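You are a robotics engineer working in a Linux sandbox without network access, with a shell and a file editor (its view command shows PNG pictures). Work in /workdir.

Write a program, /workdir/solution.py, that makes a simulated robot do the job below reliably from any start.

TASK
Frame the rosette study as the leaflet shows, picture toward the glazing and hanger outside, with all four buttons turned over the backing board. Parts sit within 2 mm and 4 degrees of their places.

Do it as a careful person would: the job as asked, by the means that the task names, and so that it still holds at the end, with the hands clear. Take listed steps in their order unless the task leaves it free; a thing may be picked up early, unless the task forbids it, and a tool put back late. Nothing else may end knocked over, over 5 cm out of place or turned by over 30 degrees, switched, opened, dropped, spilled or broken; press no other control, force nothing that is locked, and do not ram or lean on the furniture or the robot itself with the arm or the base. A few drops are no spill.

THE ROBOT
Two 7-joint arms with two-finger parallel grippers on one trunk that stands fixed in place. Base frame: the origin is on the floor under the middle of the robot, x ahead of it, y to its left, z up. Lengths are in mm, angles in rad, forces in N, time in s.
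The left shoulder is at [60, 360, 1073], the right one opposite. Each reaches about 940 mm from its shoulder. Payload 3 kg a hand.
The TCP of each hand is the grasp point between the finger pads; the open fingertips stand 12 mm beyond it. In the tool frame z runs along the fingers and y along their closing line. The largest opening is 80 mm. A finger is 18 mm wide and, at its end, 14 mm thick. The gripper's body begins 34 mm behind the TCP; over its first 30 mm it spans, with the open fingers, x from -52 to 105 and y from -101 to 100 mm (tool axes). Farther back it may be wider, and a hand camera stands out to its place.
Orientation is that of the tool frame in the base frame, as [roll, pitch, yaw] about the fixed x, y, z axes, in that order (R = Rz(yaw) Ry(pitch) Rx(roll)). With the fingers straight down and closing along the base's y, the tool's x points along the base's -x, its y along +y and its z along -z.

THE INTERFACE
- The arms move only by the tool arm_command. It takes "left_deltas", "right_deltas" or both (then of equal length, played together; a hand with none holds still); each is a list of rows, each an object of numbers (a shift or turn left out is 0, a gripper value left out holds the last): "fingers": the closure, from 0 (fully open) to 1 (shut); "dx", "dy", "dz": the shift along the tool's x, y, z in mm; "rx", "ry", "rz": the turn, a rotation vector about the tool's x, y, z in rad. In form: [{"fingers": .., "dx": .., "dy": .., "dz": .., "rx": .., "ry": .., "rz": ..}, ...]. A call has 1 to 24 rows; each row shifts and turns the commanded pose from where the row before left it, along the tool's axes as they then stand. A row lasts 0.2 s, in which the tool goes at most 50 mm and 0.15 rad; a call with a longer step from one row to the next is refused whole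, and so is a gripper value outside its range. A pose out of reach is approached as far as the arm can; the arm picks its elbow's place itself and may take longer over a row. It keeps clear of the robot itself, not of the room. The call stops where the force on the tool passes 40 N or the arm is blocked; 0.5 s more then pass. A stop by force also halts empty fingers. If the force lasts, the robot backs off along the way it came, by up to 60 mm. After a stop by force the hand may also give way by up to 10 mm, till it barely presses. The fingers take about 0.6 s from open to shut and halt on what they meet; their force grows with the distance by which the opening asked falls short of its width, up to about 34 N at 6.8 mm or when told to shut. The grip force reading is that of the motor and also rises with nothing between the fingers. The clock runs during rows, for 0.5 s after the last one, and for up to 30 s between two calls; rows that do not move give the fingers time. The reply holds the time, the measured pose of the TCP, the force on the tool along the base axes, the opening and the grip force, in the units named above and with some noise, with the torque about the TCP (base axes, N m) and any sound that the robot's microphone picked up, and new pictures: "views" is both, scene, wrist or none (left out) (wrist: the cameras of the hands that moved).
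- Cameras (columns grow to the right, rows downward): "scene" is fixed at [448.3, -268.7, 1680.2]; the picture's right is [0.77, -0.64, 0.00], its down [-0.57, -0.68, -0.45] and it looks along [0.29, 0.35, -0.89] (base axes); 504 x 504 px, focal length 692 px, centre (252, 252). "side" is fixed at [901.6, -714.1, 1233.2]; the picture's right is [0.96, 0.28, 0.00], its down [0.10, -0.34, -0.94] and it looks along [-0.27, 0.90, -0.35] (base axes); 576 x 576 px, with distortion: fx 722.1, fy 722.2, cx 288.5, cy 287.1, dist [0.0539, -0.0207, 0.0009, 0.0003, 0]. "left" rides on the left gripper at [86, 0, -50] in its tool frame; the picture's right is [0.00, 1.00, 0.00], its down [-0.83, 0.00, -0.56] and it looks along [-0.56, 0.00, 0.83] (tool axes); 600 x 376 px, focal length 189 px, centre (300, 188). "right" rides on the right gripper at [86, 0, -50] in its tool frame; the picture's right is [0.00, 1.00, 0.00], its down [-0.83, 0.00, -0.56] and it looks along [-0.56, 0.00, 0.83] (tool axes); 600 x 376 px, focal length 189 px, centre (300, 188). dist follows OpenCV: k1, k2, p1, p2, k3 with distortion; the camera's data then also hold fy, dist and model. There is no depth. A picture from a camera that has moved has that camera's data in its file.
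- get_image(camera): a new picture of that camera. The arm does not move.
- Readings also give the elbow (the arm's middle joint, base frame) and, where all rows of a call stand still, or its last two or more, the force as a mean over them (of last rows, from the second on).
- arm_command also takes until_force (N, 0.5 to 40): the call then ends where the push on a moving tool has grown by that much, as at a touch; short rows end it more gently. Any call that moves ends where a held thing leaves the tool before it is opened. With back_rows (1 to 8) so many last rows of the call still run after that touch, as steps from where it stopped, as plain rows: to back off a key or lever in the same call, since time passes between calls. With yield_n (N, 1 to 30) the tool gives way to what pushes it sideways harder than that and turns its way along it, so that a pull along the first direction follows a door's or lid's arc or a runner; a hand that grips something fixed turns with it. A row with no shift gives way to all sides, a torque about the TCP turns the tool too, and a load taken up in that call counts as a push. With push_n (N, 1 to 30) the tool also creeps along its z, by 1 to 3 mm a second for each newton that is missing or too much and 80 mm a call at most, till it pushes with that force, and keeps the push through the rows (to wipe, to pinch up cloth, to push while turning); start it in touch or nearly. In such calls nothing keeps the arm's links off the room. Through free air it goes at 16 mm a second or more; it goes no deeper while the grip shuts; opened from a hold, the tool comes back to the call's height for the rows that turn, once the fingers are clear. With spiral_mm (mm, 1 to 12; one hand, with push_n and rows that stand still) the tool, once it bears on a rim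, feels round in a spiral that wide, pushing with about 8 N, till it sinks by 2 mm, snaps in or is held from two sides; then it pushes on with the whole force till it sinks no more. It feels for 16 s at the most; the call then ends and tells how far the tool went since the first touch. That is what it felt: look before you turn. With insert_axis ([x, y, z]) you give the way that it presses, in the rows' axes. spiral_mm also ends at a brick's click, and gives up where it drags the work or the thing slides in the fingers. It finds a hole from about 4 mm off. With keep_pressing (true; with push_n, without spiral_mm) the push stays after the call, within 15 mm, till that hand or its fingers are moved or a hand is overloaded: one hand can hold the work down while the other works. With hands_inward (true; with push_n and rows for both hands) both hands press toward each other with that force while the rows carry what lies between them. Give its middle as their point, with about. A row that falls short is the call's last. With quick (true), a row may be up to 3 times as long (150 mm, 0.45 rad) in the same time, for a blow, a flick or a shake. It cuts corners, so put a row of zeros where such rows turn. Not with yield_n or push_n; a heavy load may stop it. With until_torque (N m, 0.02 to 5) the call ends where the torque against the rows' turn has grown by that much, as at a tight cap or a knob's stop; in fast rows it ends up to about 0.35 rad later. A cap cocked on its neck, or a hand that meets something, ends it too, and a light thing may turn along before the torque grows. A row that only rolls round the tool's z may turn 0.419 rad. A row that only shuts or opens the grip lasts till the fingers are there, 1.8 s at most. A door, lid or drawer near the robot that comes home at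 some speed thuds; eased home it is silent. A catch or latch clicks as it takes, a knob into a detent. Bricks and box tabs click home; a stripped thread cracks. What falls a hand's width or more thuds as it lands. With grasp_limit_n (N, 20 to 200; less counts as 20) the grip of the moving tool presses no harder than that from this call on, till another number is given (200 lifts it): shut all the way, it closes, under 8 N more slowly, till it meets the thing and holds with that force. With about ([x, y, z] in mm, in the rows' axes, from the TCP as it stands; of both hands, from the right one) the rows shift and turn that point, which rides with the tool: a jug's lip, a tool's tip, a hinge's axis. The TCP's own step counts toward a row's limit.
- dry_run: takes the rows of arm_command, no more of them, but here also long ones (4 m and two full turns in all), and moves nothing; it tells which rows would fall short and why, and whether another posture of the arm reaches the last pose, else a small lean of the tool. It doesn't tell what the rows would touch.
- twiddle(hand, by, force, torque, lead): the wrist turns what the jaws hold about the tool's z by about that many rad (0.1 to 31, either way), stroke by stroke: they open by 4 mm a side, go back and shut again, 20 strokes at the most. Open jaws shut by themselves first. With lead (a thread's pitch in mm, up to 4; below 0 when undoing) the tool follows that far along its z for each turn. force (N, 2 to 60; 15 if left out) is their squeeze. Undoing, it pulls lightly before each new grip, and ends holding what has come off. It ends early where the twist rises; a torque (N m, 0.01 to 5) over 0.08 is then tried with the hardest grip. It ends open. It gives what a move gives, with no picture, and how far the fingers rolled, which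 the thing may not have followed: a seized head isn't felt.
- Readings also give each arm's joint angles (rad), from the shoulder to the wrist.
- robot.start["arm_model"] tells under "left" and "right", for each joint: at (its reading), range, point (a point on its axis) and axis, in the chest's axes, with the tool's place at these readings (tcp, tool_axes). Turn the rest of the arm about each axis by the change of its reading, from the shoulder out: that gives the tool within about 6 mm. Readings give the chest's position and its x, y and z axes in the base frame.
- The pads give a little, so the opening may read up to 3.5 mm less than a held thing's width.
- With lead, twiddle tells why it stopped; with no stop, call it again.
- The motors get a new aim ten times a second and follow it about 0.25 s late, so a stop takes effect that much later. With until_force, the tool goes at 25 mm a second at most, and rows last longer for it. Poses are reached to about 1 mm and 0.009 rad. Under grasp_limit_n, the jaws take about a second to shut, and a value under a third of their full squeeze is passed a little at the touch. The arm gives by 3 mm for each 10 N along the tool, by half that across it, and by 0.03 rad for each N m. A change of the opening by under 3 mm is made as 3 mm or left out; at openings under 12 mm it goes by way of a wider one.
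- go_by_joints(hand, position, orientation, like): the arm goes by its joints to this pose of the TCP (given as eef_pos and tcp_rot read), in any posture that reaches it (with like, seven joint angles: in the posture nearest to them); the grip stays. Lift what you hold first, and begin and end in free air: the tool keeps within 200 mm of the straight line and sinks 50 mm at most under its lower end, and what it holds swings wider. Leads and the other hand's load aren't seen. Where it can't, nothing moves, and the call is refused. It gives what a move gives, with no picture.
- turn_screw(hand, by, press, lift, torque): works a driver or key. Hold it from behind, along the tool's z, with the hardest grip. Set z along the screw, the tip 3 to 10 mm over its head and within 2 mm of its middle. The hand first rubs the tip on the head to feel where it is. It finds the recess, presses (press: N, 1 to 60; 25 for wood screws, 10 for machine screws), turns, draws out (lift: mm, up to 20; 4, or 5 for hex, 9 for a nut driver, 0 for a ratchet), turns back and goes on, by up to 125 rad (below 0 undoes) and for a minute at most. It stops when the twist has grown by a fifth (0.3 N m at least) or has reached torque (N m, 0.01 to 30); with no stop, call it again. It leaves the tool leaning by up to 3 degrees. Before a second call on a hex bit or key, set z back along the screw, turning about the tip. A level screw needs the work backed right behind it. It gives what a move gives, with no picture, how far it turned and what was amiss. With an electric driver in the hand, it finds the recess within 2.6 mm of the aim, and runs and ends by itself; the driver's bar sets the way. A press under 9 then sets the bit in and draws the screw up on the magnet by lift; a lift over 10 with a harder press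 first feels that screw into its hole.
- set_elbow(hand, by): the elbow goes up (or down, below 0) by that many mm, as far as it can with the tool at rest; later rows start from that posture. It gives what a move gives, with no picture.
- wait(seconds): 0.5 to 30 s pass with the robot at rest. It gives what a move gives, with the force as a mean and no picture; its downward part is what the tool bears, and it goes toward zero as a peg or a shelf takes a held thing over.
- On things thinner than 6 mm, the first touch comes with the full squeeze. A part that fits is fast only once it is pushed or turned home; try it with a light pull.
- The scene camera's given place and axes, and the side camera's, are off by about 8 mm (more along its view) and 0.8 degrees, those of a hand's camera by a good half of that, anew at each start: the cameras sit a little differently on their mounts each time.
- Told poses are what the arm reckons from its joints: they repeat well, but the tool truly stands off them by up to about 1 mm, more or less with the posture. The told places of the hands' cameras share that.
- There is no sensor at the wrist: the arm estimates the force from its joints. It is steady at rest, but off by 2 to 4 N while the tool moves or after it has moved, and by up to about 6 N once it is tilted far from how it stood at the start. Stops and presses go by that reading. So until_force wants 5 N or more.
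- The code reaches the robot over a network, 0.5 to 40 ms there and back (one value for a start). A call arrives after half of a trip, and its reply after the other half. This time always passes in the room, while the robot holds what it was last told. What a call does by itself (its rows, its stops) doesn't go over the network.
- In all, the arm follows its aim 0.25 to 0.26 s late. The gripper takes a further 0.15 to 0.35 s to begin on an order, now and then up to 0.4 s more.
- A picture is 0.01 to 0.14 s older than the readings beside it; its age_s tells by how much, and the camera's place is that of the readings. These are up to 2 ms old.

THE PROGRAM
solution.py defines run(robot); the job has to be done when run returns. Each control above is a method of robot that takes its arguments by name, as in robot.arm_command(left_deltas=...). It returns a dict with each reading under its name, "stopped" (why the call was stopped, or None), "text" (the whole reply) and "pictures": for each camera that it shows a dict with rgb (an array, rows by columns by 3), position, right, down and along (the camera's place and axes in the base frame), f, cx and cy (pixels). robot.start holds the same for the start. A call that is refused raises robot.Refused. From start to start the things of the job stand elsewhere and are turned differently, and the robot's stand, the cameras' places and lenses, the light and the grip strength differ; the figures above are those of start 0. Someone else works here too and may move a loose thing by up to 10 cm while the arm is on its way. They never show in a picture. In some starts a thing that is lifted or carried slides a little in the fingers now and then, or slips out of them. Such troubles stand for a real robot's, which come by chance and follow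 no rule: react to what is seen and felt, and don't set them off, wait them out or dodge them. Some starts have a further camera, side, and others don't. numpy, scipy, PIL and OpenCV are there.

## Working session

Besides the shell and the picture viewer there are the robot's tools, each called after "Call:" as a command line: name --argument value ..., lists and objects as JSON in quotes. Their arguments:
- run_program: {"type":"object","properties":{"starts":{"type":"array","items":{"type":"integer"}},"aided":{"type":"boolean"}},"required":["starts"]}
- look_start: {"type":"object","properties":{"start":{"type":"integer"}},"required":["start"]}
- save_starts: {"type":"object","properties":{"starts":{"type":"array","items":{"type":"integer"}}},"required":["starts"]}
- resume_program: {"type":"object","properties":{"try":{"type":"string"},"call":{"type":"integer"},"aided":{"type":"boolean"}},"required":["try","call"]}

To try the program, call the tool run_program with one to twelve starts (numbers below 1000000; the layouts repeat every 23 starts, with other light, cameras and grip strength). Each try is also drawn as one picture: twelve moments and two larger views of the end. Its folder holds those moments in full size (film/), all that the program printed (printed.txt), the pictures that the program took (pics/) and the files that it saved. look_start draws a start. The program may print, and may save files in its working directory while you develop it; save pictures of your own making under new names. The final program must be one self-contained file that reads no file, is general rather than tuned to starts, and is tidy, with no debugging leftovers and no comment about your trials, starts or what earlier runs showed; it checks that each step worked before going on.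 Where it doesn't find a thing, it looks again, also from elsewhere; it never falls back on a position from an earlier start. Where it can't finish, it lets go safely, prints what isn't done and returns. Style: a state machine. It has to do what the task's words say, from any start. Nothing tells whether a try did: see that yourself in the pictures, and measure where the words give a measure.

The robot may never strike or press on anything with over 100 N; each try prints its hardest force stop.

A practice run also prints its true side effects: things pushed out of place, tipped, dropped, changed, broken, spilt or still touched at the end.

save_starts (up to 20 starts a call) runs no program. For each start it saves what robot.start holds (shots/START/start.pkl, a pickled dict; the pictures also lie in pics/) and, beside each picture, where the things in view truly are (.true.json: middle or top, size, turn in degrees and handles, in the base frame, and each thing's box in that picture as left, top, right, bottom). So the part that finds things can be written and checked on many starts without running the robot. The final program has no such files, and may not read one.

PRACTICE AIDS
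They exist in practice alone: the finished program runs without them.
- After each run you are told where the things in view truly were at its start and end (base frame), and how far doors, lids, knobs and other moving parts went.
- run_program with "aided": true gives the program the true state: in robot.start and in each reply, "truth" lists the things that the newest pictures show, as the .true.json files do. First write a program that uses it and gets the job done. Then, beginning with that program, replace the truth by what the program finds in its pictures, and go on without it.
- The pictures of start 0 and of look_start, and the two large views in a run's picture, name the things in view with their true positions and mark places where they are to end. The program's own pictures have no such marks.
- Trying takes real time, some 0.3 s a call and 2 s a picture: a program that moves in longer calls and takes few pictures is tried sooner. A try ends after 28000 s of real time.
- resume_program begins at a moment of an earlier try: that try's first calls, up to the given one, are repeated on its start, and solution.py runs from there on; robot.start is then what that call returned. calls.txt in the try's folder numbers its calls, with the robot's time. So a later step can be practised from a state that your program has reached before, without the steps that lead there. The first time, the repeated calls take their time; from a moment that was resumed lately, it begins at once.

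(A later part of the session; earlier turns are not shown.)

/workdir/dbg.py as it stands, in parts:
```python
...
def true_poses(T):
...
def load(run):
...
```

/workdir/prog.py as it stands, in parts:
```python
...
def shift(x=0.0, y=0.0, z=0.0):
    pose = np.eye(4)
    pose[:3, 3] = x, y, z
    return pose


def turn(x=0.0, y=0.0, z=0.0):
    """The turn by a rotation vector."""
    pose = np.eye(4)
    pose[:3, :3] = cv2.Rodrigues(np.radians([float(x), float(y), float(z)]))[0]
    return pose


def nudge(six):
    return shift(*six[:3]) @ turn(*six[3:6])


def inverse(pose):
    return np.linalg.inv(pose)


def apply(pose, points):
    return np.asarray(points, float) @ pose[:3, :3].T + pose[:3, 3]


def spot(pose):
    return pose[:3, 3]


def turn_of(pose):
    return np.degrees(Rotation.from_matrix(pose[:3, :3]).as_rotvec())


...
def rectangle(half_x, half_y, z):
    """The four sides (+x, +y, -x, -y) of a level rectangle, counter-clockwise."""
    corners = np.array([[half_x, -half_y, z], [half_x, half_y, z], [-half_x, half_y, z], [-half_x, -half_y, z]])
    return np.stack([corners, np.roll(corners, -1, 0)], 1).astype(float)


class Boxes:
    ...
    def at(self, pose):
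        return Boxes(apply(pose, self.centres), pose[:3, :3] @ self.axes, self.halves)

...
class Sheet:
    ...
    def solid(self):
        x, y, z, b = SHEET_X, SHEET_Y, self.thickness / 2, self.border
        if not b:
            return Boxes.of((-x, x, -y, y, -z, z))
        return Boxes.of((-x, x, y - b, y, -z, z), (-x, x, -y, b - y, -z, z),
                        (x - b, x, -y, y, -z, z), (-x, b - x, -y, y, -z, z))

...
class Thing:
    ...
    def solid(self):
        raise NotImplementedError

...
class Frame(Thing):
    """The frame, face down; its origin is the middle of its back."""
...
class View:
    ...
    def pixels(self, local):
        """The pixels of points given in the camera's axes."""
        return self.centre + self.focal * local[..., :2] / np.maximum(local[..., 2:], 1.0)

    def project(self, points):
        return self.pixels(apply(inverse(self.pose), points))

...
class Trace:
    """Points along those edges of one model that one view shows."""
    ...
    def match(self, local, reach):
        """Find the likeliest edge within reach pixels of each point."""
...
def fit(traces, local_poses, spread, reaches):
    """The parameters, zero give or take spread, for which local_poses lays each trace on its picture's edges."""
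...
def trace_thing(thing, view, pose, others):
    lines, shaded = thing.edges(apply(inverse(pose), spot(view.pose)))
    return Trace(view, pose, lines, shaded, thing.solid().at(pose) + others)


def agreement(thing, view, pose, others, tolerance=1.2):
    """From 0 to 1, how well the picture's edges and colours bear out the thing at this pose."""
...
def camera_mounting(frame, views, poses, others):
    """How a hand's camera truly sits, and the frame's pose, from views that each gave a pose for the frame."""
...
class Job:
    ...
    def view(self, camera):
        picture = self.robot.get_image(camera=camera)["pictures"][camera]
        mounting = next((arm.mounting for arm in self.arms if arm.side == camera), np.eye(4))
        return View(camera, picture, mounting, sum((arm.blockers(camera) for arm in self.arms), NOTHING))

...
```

View /workdir/v/a.jpg

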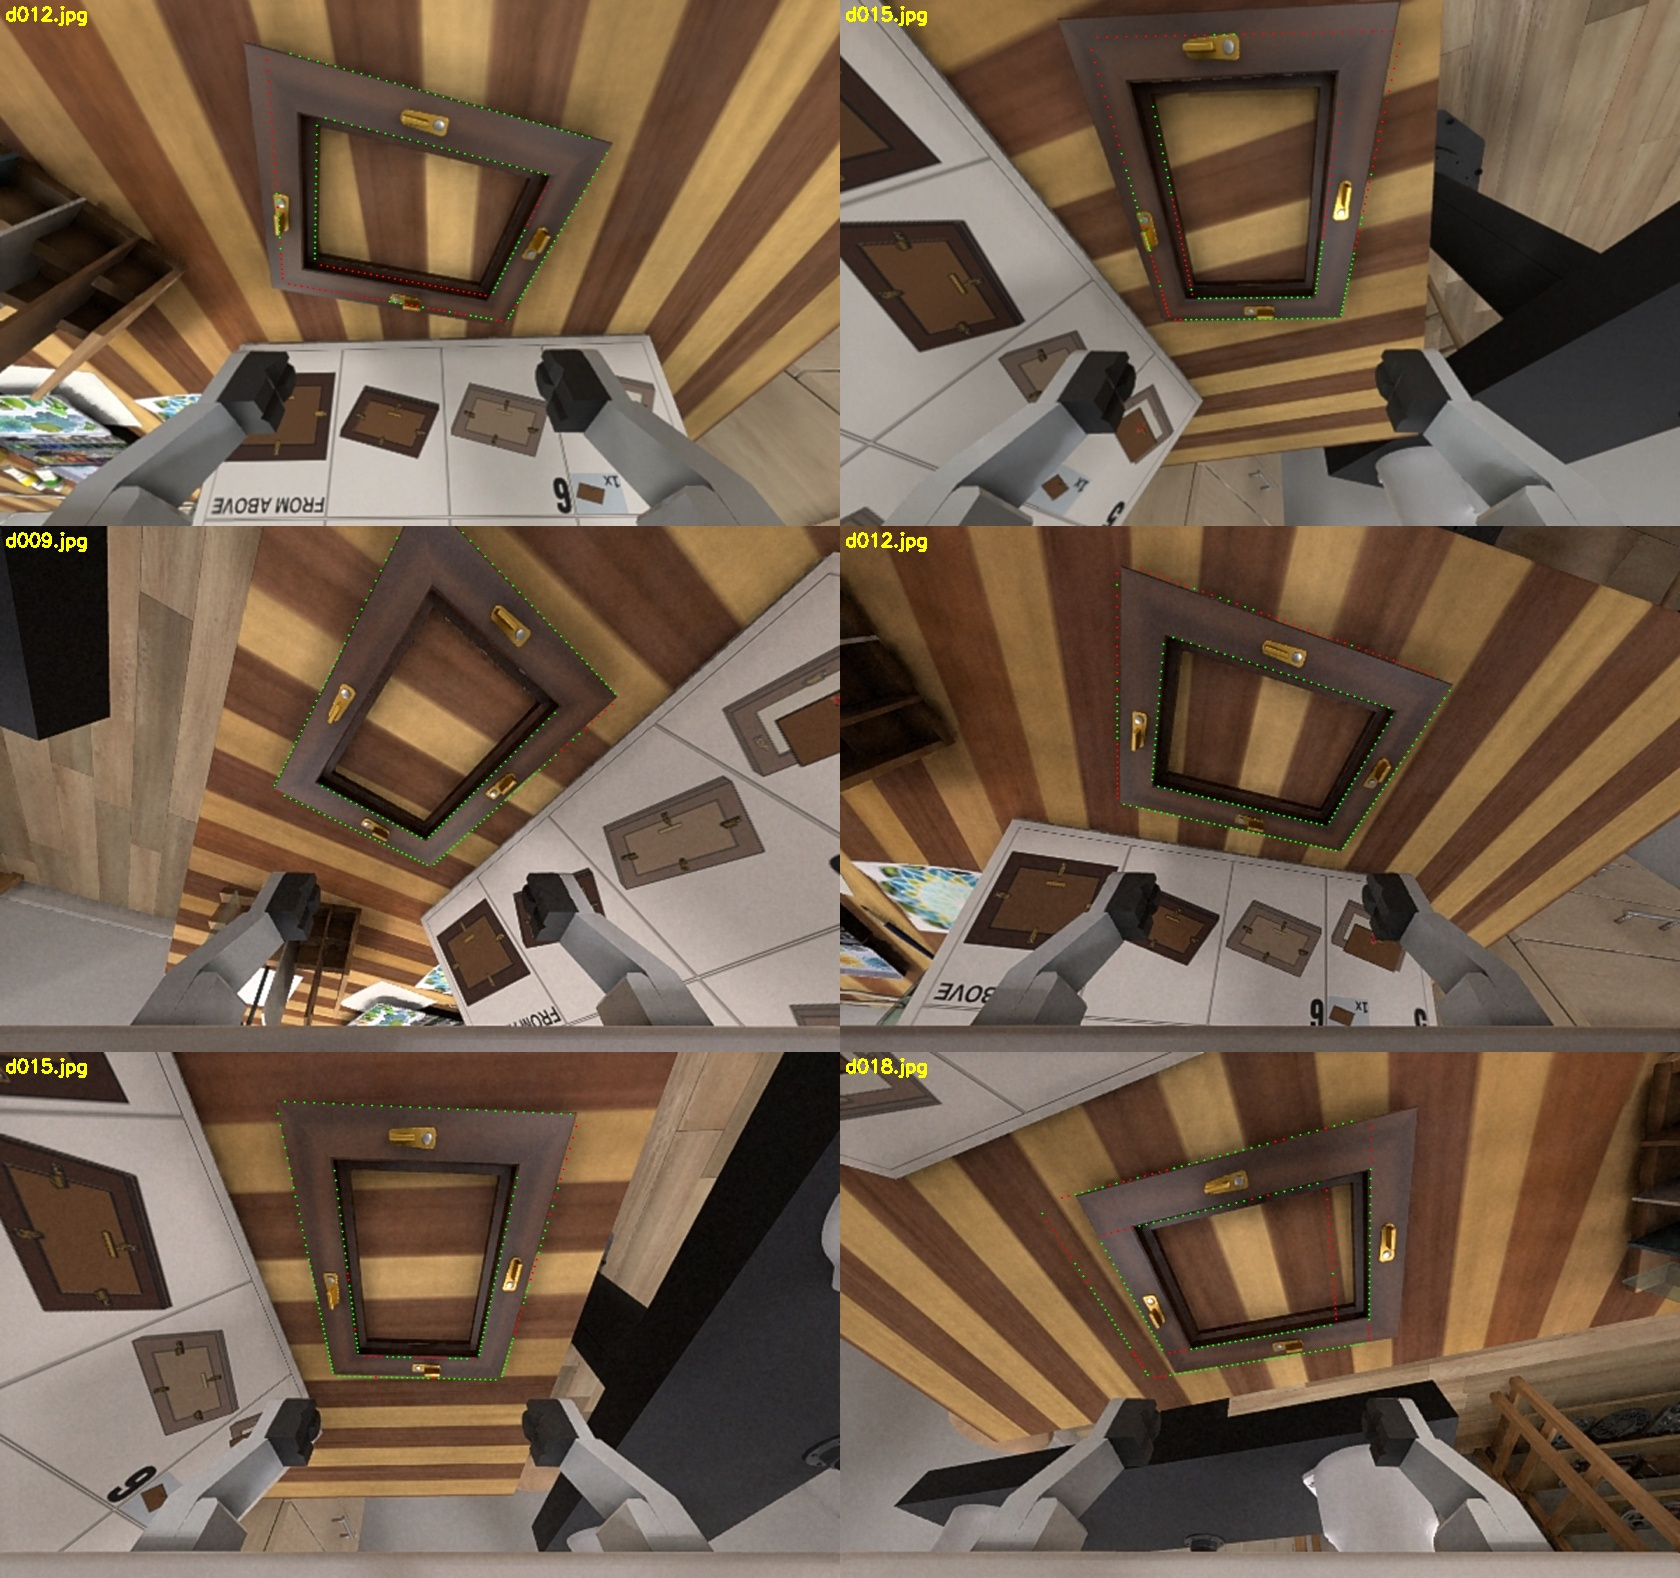

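```bash
cd /workdir && cat > b1.py <<'EOF'
import numpy as np, cv2, pickle, sys
import prog as P, dbg
from scipy.optimize import least_squares
np.set_printoptions(precision=2,suppress=True,linewidth=190)
fr=P.Frame()
def refine6(v,pose,reaches=((8,5),(3,2,1.5))):
    for st in reaches:
        local=P.inverse(v.pose)@pose
        p=P.fit([P.trace_thing(fr,v,pose,P.NOTHING)],lambda p:[local@P.nudge(p)],(20,20,4,.5,.5,10),st)
        pose=pose@P.nudge(p)
    return P.agreement(fr,v,pose,P.NOTHING),pose
out={}
for run in ('010_start10','010_start19','010_start2','009_start16'):
    V=[v for v in dbg.load(run).values() if v.camera=='right' and v.no>3]
    if run.startswith('009'): V=V[:4]
    res=[]
    for v in V:
        v.pose=v.told
        tp=dbg.true_poses(v.d['truth']).get('picture frame')
        if tp is None: continue
        s,p=max((refine6(v,tp@P.shift(x,y)) for x in(-5,0,5) for y in(-5,0,5)),key=lambda r:r[0])
        print(run,v.no,round(s,2),np.r_[P.spot(P.inverse(tp)@p),P.turn_of(P.inverse(tp)@p)])
        res.append((v,p,s,tp))
    corners=fr.solid().corners()[:32]; tp=res[0][3]
    def miss(q):
        pl=tp@P.shift(*q[6:9])@P.turn(z=q[9])
        return np.concatenate([np.ravel(v.pixels(P.apply(P.inverse(v.told@P.nudge(q))@pl,corners))-v.project(P.apply(p,corners))) for v,p,s,_ in res]+[q/[4,4,4,.6,.6,.6,10,10,(5 if len(res)>5 else .01),3]])
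    q=least_squares(miss,np.zeros(10),loss='soft_l1').x; print(run,q)
    out[run]=(q,tp)
pickle.dump(out,open('v/b1.pkl','wb'))
EOF
python3 b1.py
```

```text
010_start10 9 0.95 [-1.31  0.21 -1.91 -0.41 -0.23  0.11]
010_start10 12 0.93 [-0.86 -0.3  -2.36  0.42  0.06  0.08]
010_start10 15 0.93 [-1.34  0.26 -2.59 -0.05 -0.14  0.17]
010_start10 18 0.84 [-1.43  0.14 -2.38  0.34 -0.05  0.32]
010_start10 21 0.87 [-0.67  0.93 -1.81 -0.14  0.38 -0.07]
010_start10 24 0.92 [-0.99 -0.3  -2.6  -0.04  0.14  0.21]
010_start10 27 0.92 [-1.85 -1.85 -2.27  0.21 -0.08  0.19]
010_start10 30 0.91 [-3.26  1.03 -1.56 -0.47 -0.6   0.59]
010_start10 33 0.93 [-1.37  0.3  -2.24 -0.11  0.01  0.19]
010_start10 36 0.96 [-2.62 -0.88 -1.23  0.31  0.11  0.2 ]
010_start10 39 0.89 [-5.69  0.05 -1.92  0.99 -0.47 -0.73]
010_start10 42 0.93 [-4.06  0.17 -0.94  0.36  0.08  0.02]
010_start10 45 0.91 [-2.59 -0.21 -1.39  0.4   0.3   0.22]
010_start10 48 0.89 [-4.3  -0.99 -1.26  0.62 -0.81 -0.28]
010_start10 51 0.92 [-1.09  0.03 -1.96 -0.36 -0.08  0.17]
010_start10 54 0.72 [-0.98 -0.84 -1.89  0.09  0.1   0.15]
010_start10 57 0.88 [-0.19 -0.12 -0.63 -1.02  0.17  0.35]
010_start10 60 0.81 [-1.97 -0.61 -1.64  0.19 -0.01  0.11]
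010_start10 63 0.86 [-2.55 -0.58 -1.33  0.33 -0.    0.13]
010_start10 66 0.93 [-0.52  0.2  -1.95 -0.32 -0.04  0.15]
010_start10 69 0.92 [ 0.9  -1.71 -1.21  0.32  0.83  0.94]
010_start10 72 0.77 [-1.07 -1.48 -2.17 -0.04 -0.08  0.15]
010_start10 [ 0.77  4.32 -2.45  0.34 -0.31  0.38 -2.15  0.78  3.46 -0.35]
010_start19 9 0.94 [ 2.37  1.92 -2.38  0.07 -0.25  0.43]
010_start19 12 0.85 [ 0.17  2.08 -2.46  0.14  0.2   0.32]
010_start19 15 0.84 [-1.23 -0.33 -2.28 -0.11  0.12  0.34]
010_start19 18 0.61 [ 1.4  -2.05 -2.61 -0.3   0.06  0.41]
010_start19 21 0.7 [ 3.1  -1.25 -0.65 -0.27  0.09  0.22]
010_start19 24 0.95 [ 2.08 -3.14 -0.97 -0.2  -0.06  0.29]
010_start19 27 0.93 [ 0.06 -2.02 -1.75 -0.18  0.06  0.55]
010_start19 30 0.93 [ 1.23 -0.97 -3.01 -0.21  0.3   0.35]
010_start19 33 0.97 [-0.95 -0.3  -2.32  0.14  0.23  0.51]
010_start19 52 0.96 [-1.15 -0.62 -1.31 -0.1   0.33  0.54]
010_start19 55 0.96 [-3.13 -0.14 -1.67  0.01  0.    0.47]
010_start19 188 0.93 [ 0.14  1.38 -2.87  0.14  0.38  0.55]
010_start19 207 0.93 [-0.37  1.11 -2.5   0.03 -0.12  0.4 ]
010_start19 210 0.92 [-1.61  0.61 -1.6   0.57  0.09  0.04]
010_start19 229 0.95 [-0.98  2.29 -1.29  0.37  0.21  0.27]
010_start19 248 0.93 [ 1.02  2.36 -1.99  0.15  0.19  0.54]
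010_start19 251 0.96 [ 0.16  2.68 -1.54  0.51  0.08  0.34]
010_start19 286 0.81 [ 0.71  2.97 -1.78  0.34 -0.04  0.36]
010_start19 289 0.96 [ 1.55  1.99 -2.78  0.26 -0.04  0.44]
010_start19 292 0.95 [ 1.13  2.96 -2.27  0.91  0.14  0.4 ]
010_start19 295 0.94 [ 2.82  2.89 -0.3   0.35 -0.16  0.46]
010_start19 298 0.96 [ 3.42  3.2  -0.47  0.29 -0.16  0.53]
010_start19 [-0.19  0.73 -2.84  0.28 -0.2   0.08  1.24  0.18  0.21  0.19]
010_start2 9 0.71 [ 2.39 -1.78 -2.3   0.21  0.71  0.42]
010_start2 12 0.9 [  4.85 -10.18   8.02  -0.82  -0.03   0.21]
010_start2 15 0.9 [12.17  1.46  8.41 -0.07 -0.59  0.18]
010_start2 [ 19.71   7.78  11.42  -0.05  -9.03  13.59   6.14   0.81   0.   -16.22]
009_start16 9 0.89 [ 4.43  3.29  1.76  0.08 -0.42 -0.36]
009_start16 12 0.96 [-1.93  4.71  0.83  0.08 -0.21 -0.27]
009_start16 15 0.95 [-4.39 -2.04  1.07  0.37 -0.29 -0.13]
009_start16 18 0.84 [ 0.74 -5.41  1.48 -0.26  0.16 -0.39]
009_start16 [ 0.34 -4.79 -1.71 -0.    0.57 -0.36  0.93 -0.31  0.    0.31]
```

```bash
cd /workdir && cat > b2.py <<'EOF'
import numpy as np, cv2, pickle, sys
import prog as P, dbg
np.set_printoptions(precision=2,suppress=True,linewidth=190)
V=dbg.load('010_start10')
ims=[]
for n in (27,36,42,57):
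    v=V[n]; tp=dbg.true_poses(v.d['truth'])['picture frame']
    px=v.project(P.Frame().solid().at(tp).corners()[:32]); c=np.clip(px.mean(0),(150,105),(450,270)).astype(int)
    im=np.clip((v.d['rgb'][c[1]-105:c[1]+105,c[0]-150:c[0]+150,::-1]/255.)**.6*1.2*255,0,255).astype('u1')
    print(n,P.apply(P.inverse(tp),P.spot(v.told)))
    ims.append(cv2.resize(im,None,fx=3,fy=3,interpolation=cv2.INTER_CUBIC))
cv2.imwrite('v/a.png',np.vstack([np.hstack(ims[:2]),np.hstack(ims[2:])]))
EOF
python3 b2.py
```

```text
27 [21.09 91.22 71.5 ]
36 [138.52 -32.03 142.8 ]
42 [96.24 -8.04 78.3 ]
57 [-73.11 -38.92 128.1 ]
```

View /workdir/v/a.png

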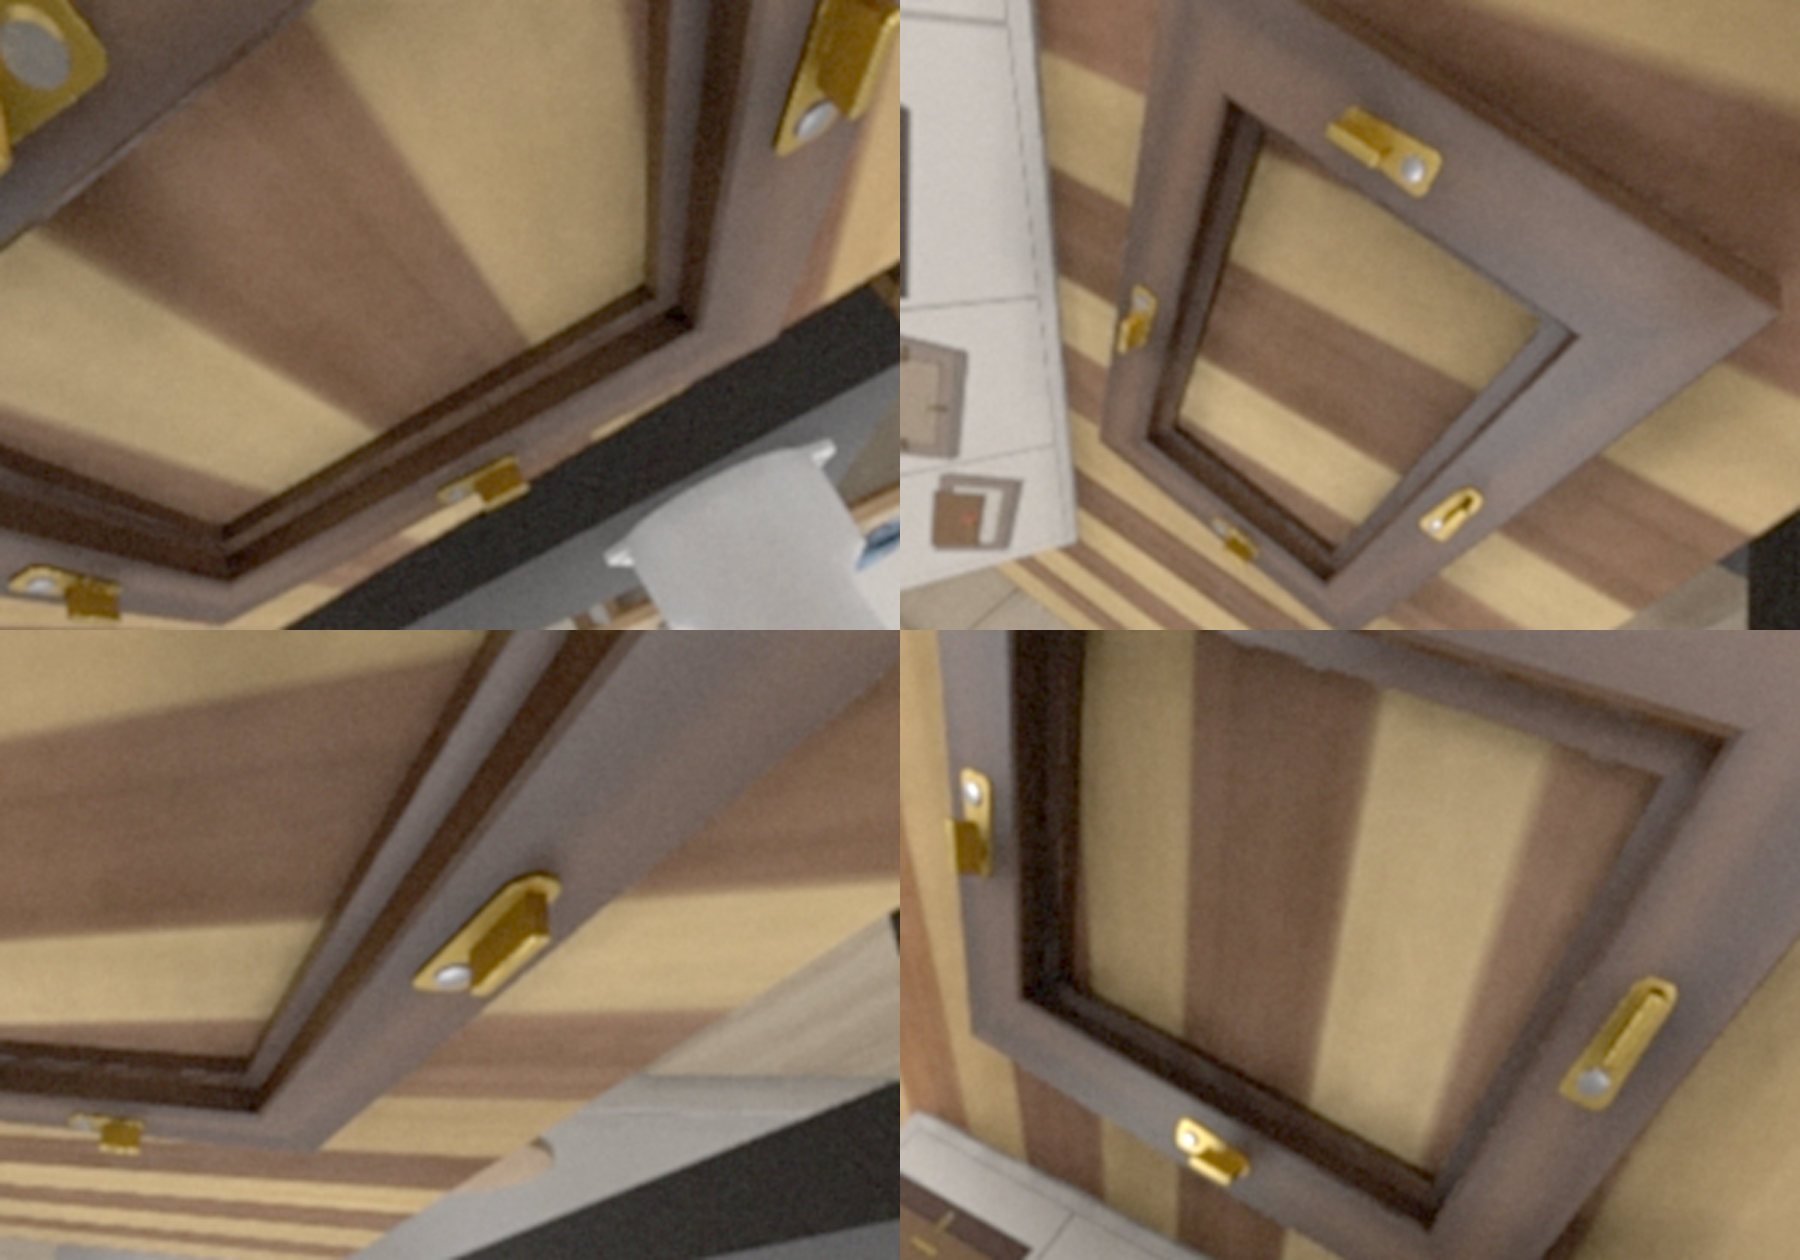

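```bash
cd /workdir && cat > b3.py <<'EOF'
import numpy as np, cv2, pickle, sys
import prog as P, dbg
from scipy.optimize import least_squares
np.set_printoptions(precision=2,suppress=True,linewidth=190)
fr=P.Frame(); init=pickle.load(open('v/b1.pkl','rb'))
runs=['010_start10','010_start19']
CL=dict(outer_in=(102,80,0),outer_out=(102,80,0),bottom=(102,80,-18),wall=(76.1,54.1,-.6),occl=(76.1,54.1,-.6),win=(70.4,48.4,-18))
names=list(CL)
def edges(eye):
    o=np.array([eye[0],eye[1],-eye[0],-eye[1]]); sl=(o-[76,54]*2)/eye[2]; ou=(o-[102,80]*2)/eye[2]
    sel=[ou<-.05,ou>.3,ou>.05,sl<-.15,sl>.1,sl<-.15]
    L=[];C=[];S=[]
    for k,n in enumerate(names):
        r=P.rectangle(*CL[n])
        for s in range(4):
            if sel[k][s]: L.append(r[s]);C.append(k);S.append(s)
    return np.array(L),np.array(C),np.array(S)
N=np.array([[1,0,0],[0,1,0],[-1,0,0],[0,-1,0.]])
data=[]
for r,run in enumerate(runs):
    q,tp=init[run]
    for v in dbg.load(run).values():
        if v.camera!='right' or v.no<4: continue
        v.pose=v.told@P.nudge(q); pl=tp@P.shift(*q[6:9])@P.turn(z=q[9])
        for st in ((5,3),(3,2,1.5)):
            local=P.inverse(v.pose)@pl; pl=pl@P.nudge(P.fit([P.trace_thing(fr,v,pl,P.NOTHING)],lambda p:[local@P.nudge(p)],(20,20,4,.3,.3,10),st))
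        L,C,S=edges(P.apply(P.inverse(pl),P.spot(v.pose)))
        t=P.Trace(v,pl,L,C==3,fr.solid().at(pl),3); t.match(P.inverse(v.pose)@pl,2)
        t.c=C[t.line]; t.s=S[t.line]; t.r=r; t.tp=tp; t.base=t.points.copy(); data.append(t)
LENS=float(sys.argv[1]) ; ZS=float(sys.argv[2])
nG=len(names)*2+2; nR=14
def model(x,t,i):
    g=x[:nG-2].reshape(-1,2); q=x[nG+nR*t.r:][:nR]; e=x[nG+nR*len(runs)+6*i:][:6]
    pts=t.base+N[t.s]*(g[t.c,0]+(t.s%2*2-1)*np.where(t.c<3,x[nG-2],x[nG-1]))[:,None]; pts[:,2]+=g[t.c,1]
    pl=t.tp@P.shift(*q[6:9])@P.turn(z=q[9])
    return pts,P.inverse(t.view.told@P.nudge(q)@P.nudge(e))@pl,q
def res1(x,t,i):
    pts,local,q=model(x,t,i); l=P.apply(local,pts); u=l[:,:2]/l[:,2:]
    px=t.view.centre+q[11:13]+t.view.focal*(1+q[10]/100)*u*(1+q[13]/100*(u**2).sum(1,keepdims=True))
    return ((px-t.found)*t.across).sum(1)
sp=np.r_[[3]*nG,np.tile([5,5,8,.6,.6,.6,10,10,ZS,3,LENS,LENS,LENS,LENS],len(runs)),np.tile([.3,.3,.3,.05,.05,.05],len(data))]
x=np.zeros(len(sp))
for r,run in enumerate(runs): x[nG+nR*r:][:10]=init[run][0]
for it in range(8):
    if it in(3,5):
        for i,t in enumerate(data):
            t.points,local,_=model(x,t,i); t.match(local,2)
    H=np.diag(1/sp**2); b=x/sp**2
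    for i,t in enumerate(data):
        idx=np.r_[:nG,nG+nR*t.r+np.arange(nR),nG+nR*len(runs)+6*i+np.arange(6)]
        r0=res1(x,t,i); J=[]
        for k in idx:
            y=x.copy(); y[k]+=.01; J.append((res1(y,t,i)-r0)/.01)
        J=np.array(J); w=t.weight/(1+(r0/(.4 if it>1 else 2))**2)
        H[np.ix_(idx,idx)]+=(J*w)@J.T; b[idx]+=(J*w)@r0
    x-=np.linalg.solve(H,b)
sd=np.sqrt(np.diag(np.linalg.inv(H)))
R=np.concatenate([res1(x,t,i) for i,t in enumerate(data)]); C=np.concatenate([t.c for t in data]); W=np.concatenate([t.weight for t in data])
for k,n in enumerate(names): print(n,x[2*k:2*k+2]+[CL[n][0],CL[n][2]],'+-',sd[2*k:2*k+2],'n',(C==k).sum(),'found %.2f'%(W[C==k]>0).mean(),'mad %.2f'%np.median(abs(R[(C==k)&(W>0)])))
print('aspect',x[nG-2:nG])
for r in range(len(runs)): print(x[nG+nR*r:][:nR],'\n  +-',sd[nG+nR*r:][:nR])
print('per view',x[nG+nR*len(runs):].reshape(-1,6).std(0))
pickle.dump([(t.r,t.view.no,model(x,t,i)[1]) for i,t in enumerate(data)],open('v/b3.pkl','wb'))
EOF
python3 b3.py 0.001 0.001; python3 b3.py 2 0.001
```

```text
outer_in [101.69   0.22] +- [0.12 0.13] n 7077 found 0.99 mad 0.16
outer_out [99.61 -4.12] +- [0.35 0.95] n 229 found 1.00 mad 0.08
bottom [101.36 -19.19] +- [0.17 0.53] n 448 found 0.96 mad 0.12
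wall [76.14 -0.82] +- [0.09 0.13] n 4903 found 1.00 mad 0.14
occl [75.98 -0.74] +- [0.13 0.28] n 874 found 0.99 mad 0.40
win [ 70.37 -17.49] +- [0.37 0.32] n 925 found 1.00 mad 0.13
aspect [-0.01  0.06]
[ 0.25  1.62 -1.17  0.13 -0.01  0.05 -1.62 -0.29 -0.    0.12 -0.   -0.   -0.   -0.  ] 
  +- [0.14 0.14 0.22 0.03 0.05 0.05 0.08 0.08 0.   0.06 0.   0.   0.   0.  ]
[-0.6   0.67 -2.57  0.3  -0.02 -0.05  1.25  0.26  0.    0.41 -0.   -0.   -0.    0.  ] 
  +- [0.15 0.14 0.22 0.03 0.05 0.04 0.08 0.08 0.   0.06 0.   0.   0.   0.  ]
per view [0.2  0.29 0.24 0.03 0.02 0.01]
outer_in [101.73   0.22] +- [0.13 0.14] n 7077 found 0.99 mad 0.17
outer_out [100.12  -3.06] +- [0.36 0.98] n 229 found 1.00 mad 0.11
bottom [101.8  -18.15] +- [0.18 0.55] n 448 found 0.96 mad 0.19
wall [76.18 -0.86] +- [0.1  0.14] n 4903 found 1.00 mad 0.13
occl [76.   -0.66] +- [0.13 0.28] n 874 found 0.99 mad 0.31
win [ 70.19 -17.38] +- [0.38 0.32] n 925 found 1.00 mad 0.12
aspect [-0.01  0.05]
[ 0.06  1.51 -0.7   0.17 -0.08  0.04 -1.64 -0.3  -0.    0.13 -0.22 -0.5  -0.27 -0.18] 
  +- [0.15 0.15 0.34 0.07 0.05 0.05 0.08 0.08 0.   0.06 0.16 0.17 0.28 0.1 ]
[-0.8   0.64 -2.68  0.39 -0.04 -0.08  1.25  0.28  0.    0.45 -0.05 -0.34 -0.34  0.18] 
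  +- [0.15 0.15 0.31 0.08 0.06 0.04 0.08 0.08 0.   0.06 0.12 0.14 0.27 0.1 ]
per view [0.19 0.28 0.21 0.03 0.02 0.01]
```

```bash
cd /workdir && grep -v dry_run runs/009_start16/out.txt | cut -c1-230 | head -48; cat > b4.py <<'EOF'
import numpy as np, cv2, pickle, sys
import prog as P, dbg
np.set_printoptions(precision=2,suppress=True,linewidth=190)
fr=P.Frame()
V=[v for v in dbg.load('009_start16').values() if v.camera=='right' and v.no>3]
q,tp=pickle.load(open('v/b1.pkl','rb'))['009_start16']
pl=tp@P.shift(*q[6:9])@P.turn(z=q[9])
for v in V: v.pose=v.told@P.nudge(q)
m,pl=P.camera_mounting(fr,V[:4],[pl]*4,P.NOTHING); print(P.spot(m),P.turn_of(m),P.spot(pl))
for v in V:
    v.pose=v.told@m; p=pl
    for st in ((5,3),(3,2,1.5)):
        local=P.inverse(v.pose)@p; p=p@P.nudge(P.fit([P.trace_thing(fr,v,p,P.NOTHING)],lambda x:[local@P.nudge(x)],(20,20,4,.3,.3,10),st))
    print(v.no,'%.2f'%P.agreement(fr,v,p,P.NOTHING),P.spot(P.inverse(pl)@p),P.turn_of(P.inverse(pl)@p),'eye',P.apply(P.inverse(pl),P.spot(v.pose)),v.d['truth'].get('picture frame',{}).get('centre'))
EOF
python3 b4.py
```

```text
[  0     0] SURVEY 
[  3     0]   survey picture frame True ('err', array([-18.7,   9. ,   0. ,  -0.2]))
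[  3     0]   survey framing rack True ('err', array([-10.6,  10.3,   0.1,   0.2]))
[  3     0]   survey leaflet True ('err', array([-23.8,  13.2,  -0. ,   0.4]))
[  3     0] CALIBRATE 
[  9    13]   see frame 0.84 moved 24.7 err [4.9 3.9 0.9 0.1]
[ 12    16]   see frame 0.95 moved 7.4 err [-1.9  5.   0.4 -0.2]
[ 15    19]   see frame 0.95 moved 7.6 err [-4.2 -2.1  0.4 -0.2]
[ 18    22]   see frame 0.83 moved 6.4 err [ 0.6 -6.3  0.7 -0.2]
[ 18    22]   mounting [ 2.  -5.9 -2.8 -0.4 -0.   0.6] [0.87, 0.96, 0.95, 0.88] [506.6 162.1 778.9] true [507.0, 163.0, 769.0] yaw -88.0 tilt 0 z [760.0, 778.0]
[ 18    22] PICK glazing pane right u42 g0 h180
[ 22    32]   see  rack 0.81 moved 5.1 err [ 1.9  0.4  0.5 -0.3]
[ 22    32]   sheet 0.86 at [ 497.1 -146.3  822.4] vs guess [ 0.4  0.9  0.3 -1.1 -0.1 -0.2] true [496.0, -145.0, 821.0] yaw -79.0 tilt 93 z [768.0, 874.0]
[ 27    40] CARRY 
[ 30    43]   see frame 0.83 moved 4.5 err [-2.9 -0.5  0.2 -0.4]
[ 30    43] STAND 
[ 33    48]   trim left [-1.1  0.3 -0.  -0.1  0.1 -0.3]
[ 34    50]   touch short 7.8 True [0.4, 2.4, 0.3]
[ 35    52]   touch short 4.4 True [0.1, 2.2, 1.6]
[ 39    56]   see frame 0.79 moved 0.9 err [-2.5 -0.1  0.6 -0.5]
[ 39    56]   sheet 0.90 at [521.5 168.3 817.5] vs guess [-0.1  1.9 -5.   0.7 -1.   2.9] true [522.0, 170.0, 815.0] yaw -87.0 tilt 47 z [772.0, 857.0]
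[ 39    56]   leaning [-4.9  8.9 -5.6]
[ 43    60]   see frame 0.83 moved 0.7 err [-2.6 -0.2  0.4 -0.2]
[ 45    62]   touch short 0.4 False [1.0, 3.4, 0.4]
[ 49    66]   see frame 0.81 moved 0.8 err [-2.5  0.1  0.6 -0.5]
[ 49    66]   sheet 0.91 at [523.  161.  814.9] vs guess [ 1.6 -0.6 -3.9  0.4 -2.2  1.4] true [523.0, 163.0, 812.0] yaw -87.0 tilt 47 z [767.0, 857.0]
[ 49    66]   leaning [ 1.1  6.4 -4.2]
[ 53    70]   see frame 0.84 moved 1.2 err [-2.7 -0.4  0.5 -0.1]
[ 56    73]   trim left [-0.4 -0.6 -0.5 -0.1 -0.1 -0.3]
[ 57    74]   touch short 1.1 False [0.4, 3.2, 0.9]
[ 61    78]   see frame 0.80 moved 1.4 err [-2.4  0.4  0.6 -0.5]
[ 61    78]   sheet 0.92 at [521.4 162.6 815.8] vs guess [-0.4  1.1 -3.1 -0.7 -0.7 -0.1] true [521.0, 165.0, 813.0] yaw -85.0 tilt 48 z [767.0, 859.0]
[ 61    78]   leaning [-2.1  8.4 -2.5]
[ 65    82]   see frame 0.81 moved 1.1 err [-2.6 -0.2  0.5 -0.2]
[ 69    86]   touch short 2.2 True [-0.2, 4.3, 0.6]
[ 73    90]   see frame 0.86 moved 1.2 err [-2.2 -0.9  0.7 -0.6]
[ 73    90]   sheet 0.91 at [522.5 159.1 811. ] vs guess [ 5.5  3.7 -0.8 -1.6  1.4 -1.8] true [523.0, 161.0, 808.0] yaw -86.0 tilt 49 z [767.0, 849.0]
[ 73    90]   leaning [4.8 3.7 0.7]
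[ 77    94]   see frame 0.82 moved 0.8 err [-3.3 -1.   0.4 -0.3]
[ 80    97]   touch short 0.9 False [-1.4, 0.6, 2.0]
[ 84   100]   see frame 0.75 moved 3.3 err [-3.2 -0.3  0.7 -1.1]
[ 84   100]   sheet 0.91 at [524.4 163.7 809.9] vs guess [ 4.1  1.9 -1.2  0.3  0.1 -0.7] true [525.0, 166.0, 807.0] yaw -87.0 tilt 47 z [767.0, 847.0]
[ 84   100]   leaning [ 4.5  1.9 -1.4]
[ 88   104]   see frame 0.78 moved 1.3 err [-3.4 -0.8  0.3 -0.7]
[ 88   104] PRINT stand: the glazing pane won't stand in the rebate
[ 88   104] RECOVER 
[ 88   104] FINISH 
[ 89   104] real 194s cpu 17s
[ 1.54 -6.39 -1.98] [-0.37  0.12  0.37] [506.63 162.03 778.  ]
9 0.89 [-0.07 -0.85  0.24] [ 0.55 -0.21 -0.08] eye [-46.72 -80.01 173.41] [507.0, 163.0, 769.0]
12 0.96 [-0.07  0.26 -0.47] [ 0.03  0.22 -0.01] eye [ 76.82 -53.85 175.02] [507.0, 163.0, 769.0]
15 0.95 [ 0.09 -0.13 -0.26] [-0.07 -0.17  0.14] eye [ 72.26  60.67 174.05] [507.0, 163.0, 769.0]
18 0.84 [-0.31  0.57  0.21] [-0.34 -0.18 -0.16] eye [-40.21  83.7  174.37] [507.0, 163.0, 769.0]
22 0.43 [-0.93  1.76  1.64] [ 0.09  0.11 -0.21] eye [449.63 -39.69 188.69] [507.0, 163.0, 769.0]
30 0.87 [ 0.37 -0.03  0.61] [0.09 0.62 0.27] eye [135.73 -17.62 174.44] [507.0, 163.0, 769.0]
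39 0.77 [-0.72  0.59  0.27] [-0.23  0.21  0.28] eye [131.     0.56 126.23] [507.0, 163.0, 769.0]
43 0.78 [-1.48  0.5   0.05] [0.13 0.1  0.43] eye [131.19   0.05 129.14] [507.0, 163.0, 769.0]
49 0.75 [-0.68  0.73  0.27] [-0.14  0.26  0.3 ] eye [131.3    0.66 126.72] [507.0, 163.0, 769.0]
53 0.80 [-1.48  0.39  0.24] [0.06 0.13 0.5 ] eye [131.38  -0.35 129.33] [507.0, 163.0, 769.0]
61 0.79 [0.57 0.94 0.51] [-0.18  0.49  0.32] eye [131.06   1.81 129.38] [507.0, 163.0, 769.0]
65 0.79 [-1.42  0.59  0.35] [-0.01  0.08  0.47] eye [131.32   0.6  131.47] [507.0, 163.0, 769.0]
73 0.84 [-0.5   0.69  0.45] [-0.17  0.17  0.35] eye [132.29   0.92 127.38] [508.0, 163.0, 769.0]
77 0.83 [-0.63  0.76  0.31] [0.07 0.13 0.28] eye [132.37   0.12 129.28] [508.0, 162.0, 769.0]
84 0.78 [-1.93  1.09  0.58] [-0.07  0.49  0.81] eye [131.3    0.15 128.45] [508.0, 165.0, 769.0]
88 0.77 [-1.66  1.15  0.58] [0.17 0.54 0.81] eye [131.48  -0.85 130.96] [508.0, 165.0, 769.0]
```

```bash
cd /workdir && cat > b5.py <<'EOF'
import numpy as np, cv2
import prog as P, dbg
V=dbg.load('009_start16'); v=V[73]
a=np.clip((v.d['rgb'][20:300,150:450,::-1]/255.)**.7*1.25*255,0,255).astype('u1')
a=cv2.resize(a,None,fx=3,fy=3,interpolation=cv2.INTER_CUBIC)
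b=cv2.resize(cv2.imread('runs/009_start16/d073.jpg')[40:600,300:900],a.shape[1::-1],interpolation=cv2.INTER_CUBIC)
cv2.imwrite('v/a.png',np.hstack([a,b]))
EOF
python3 b5.py
```

```text
(no output)
```

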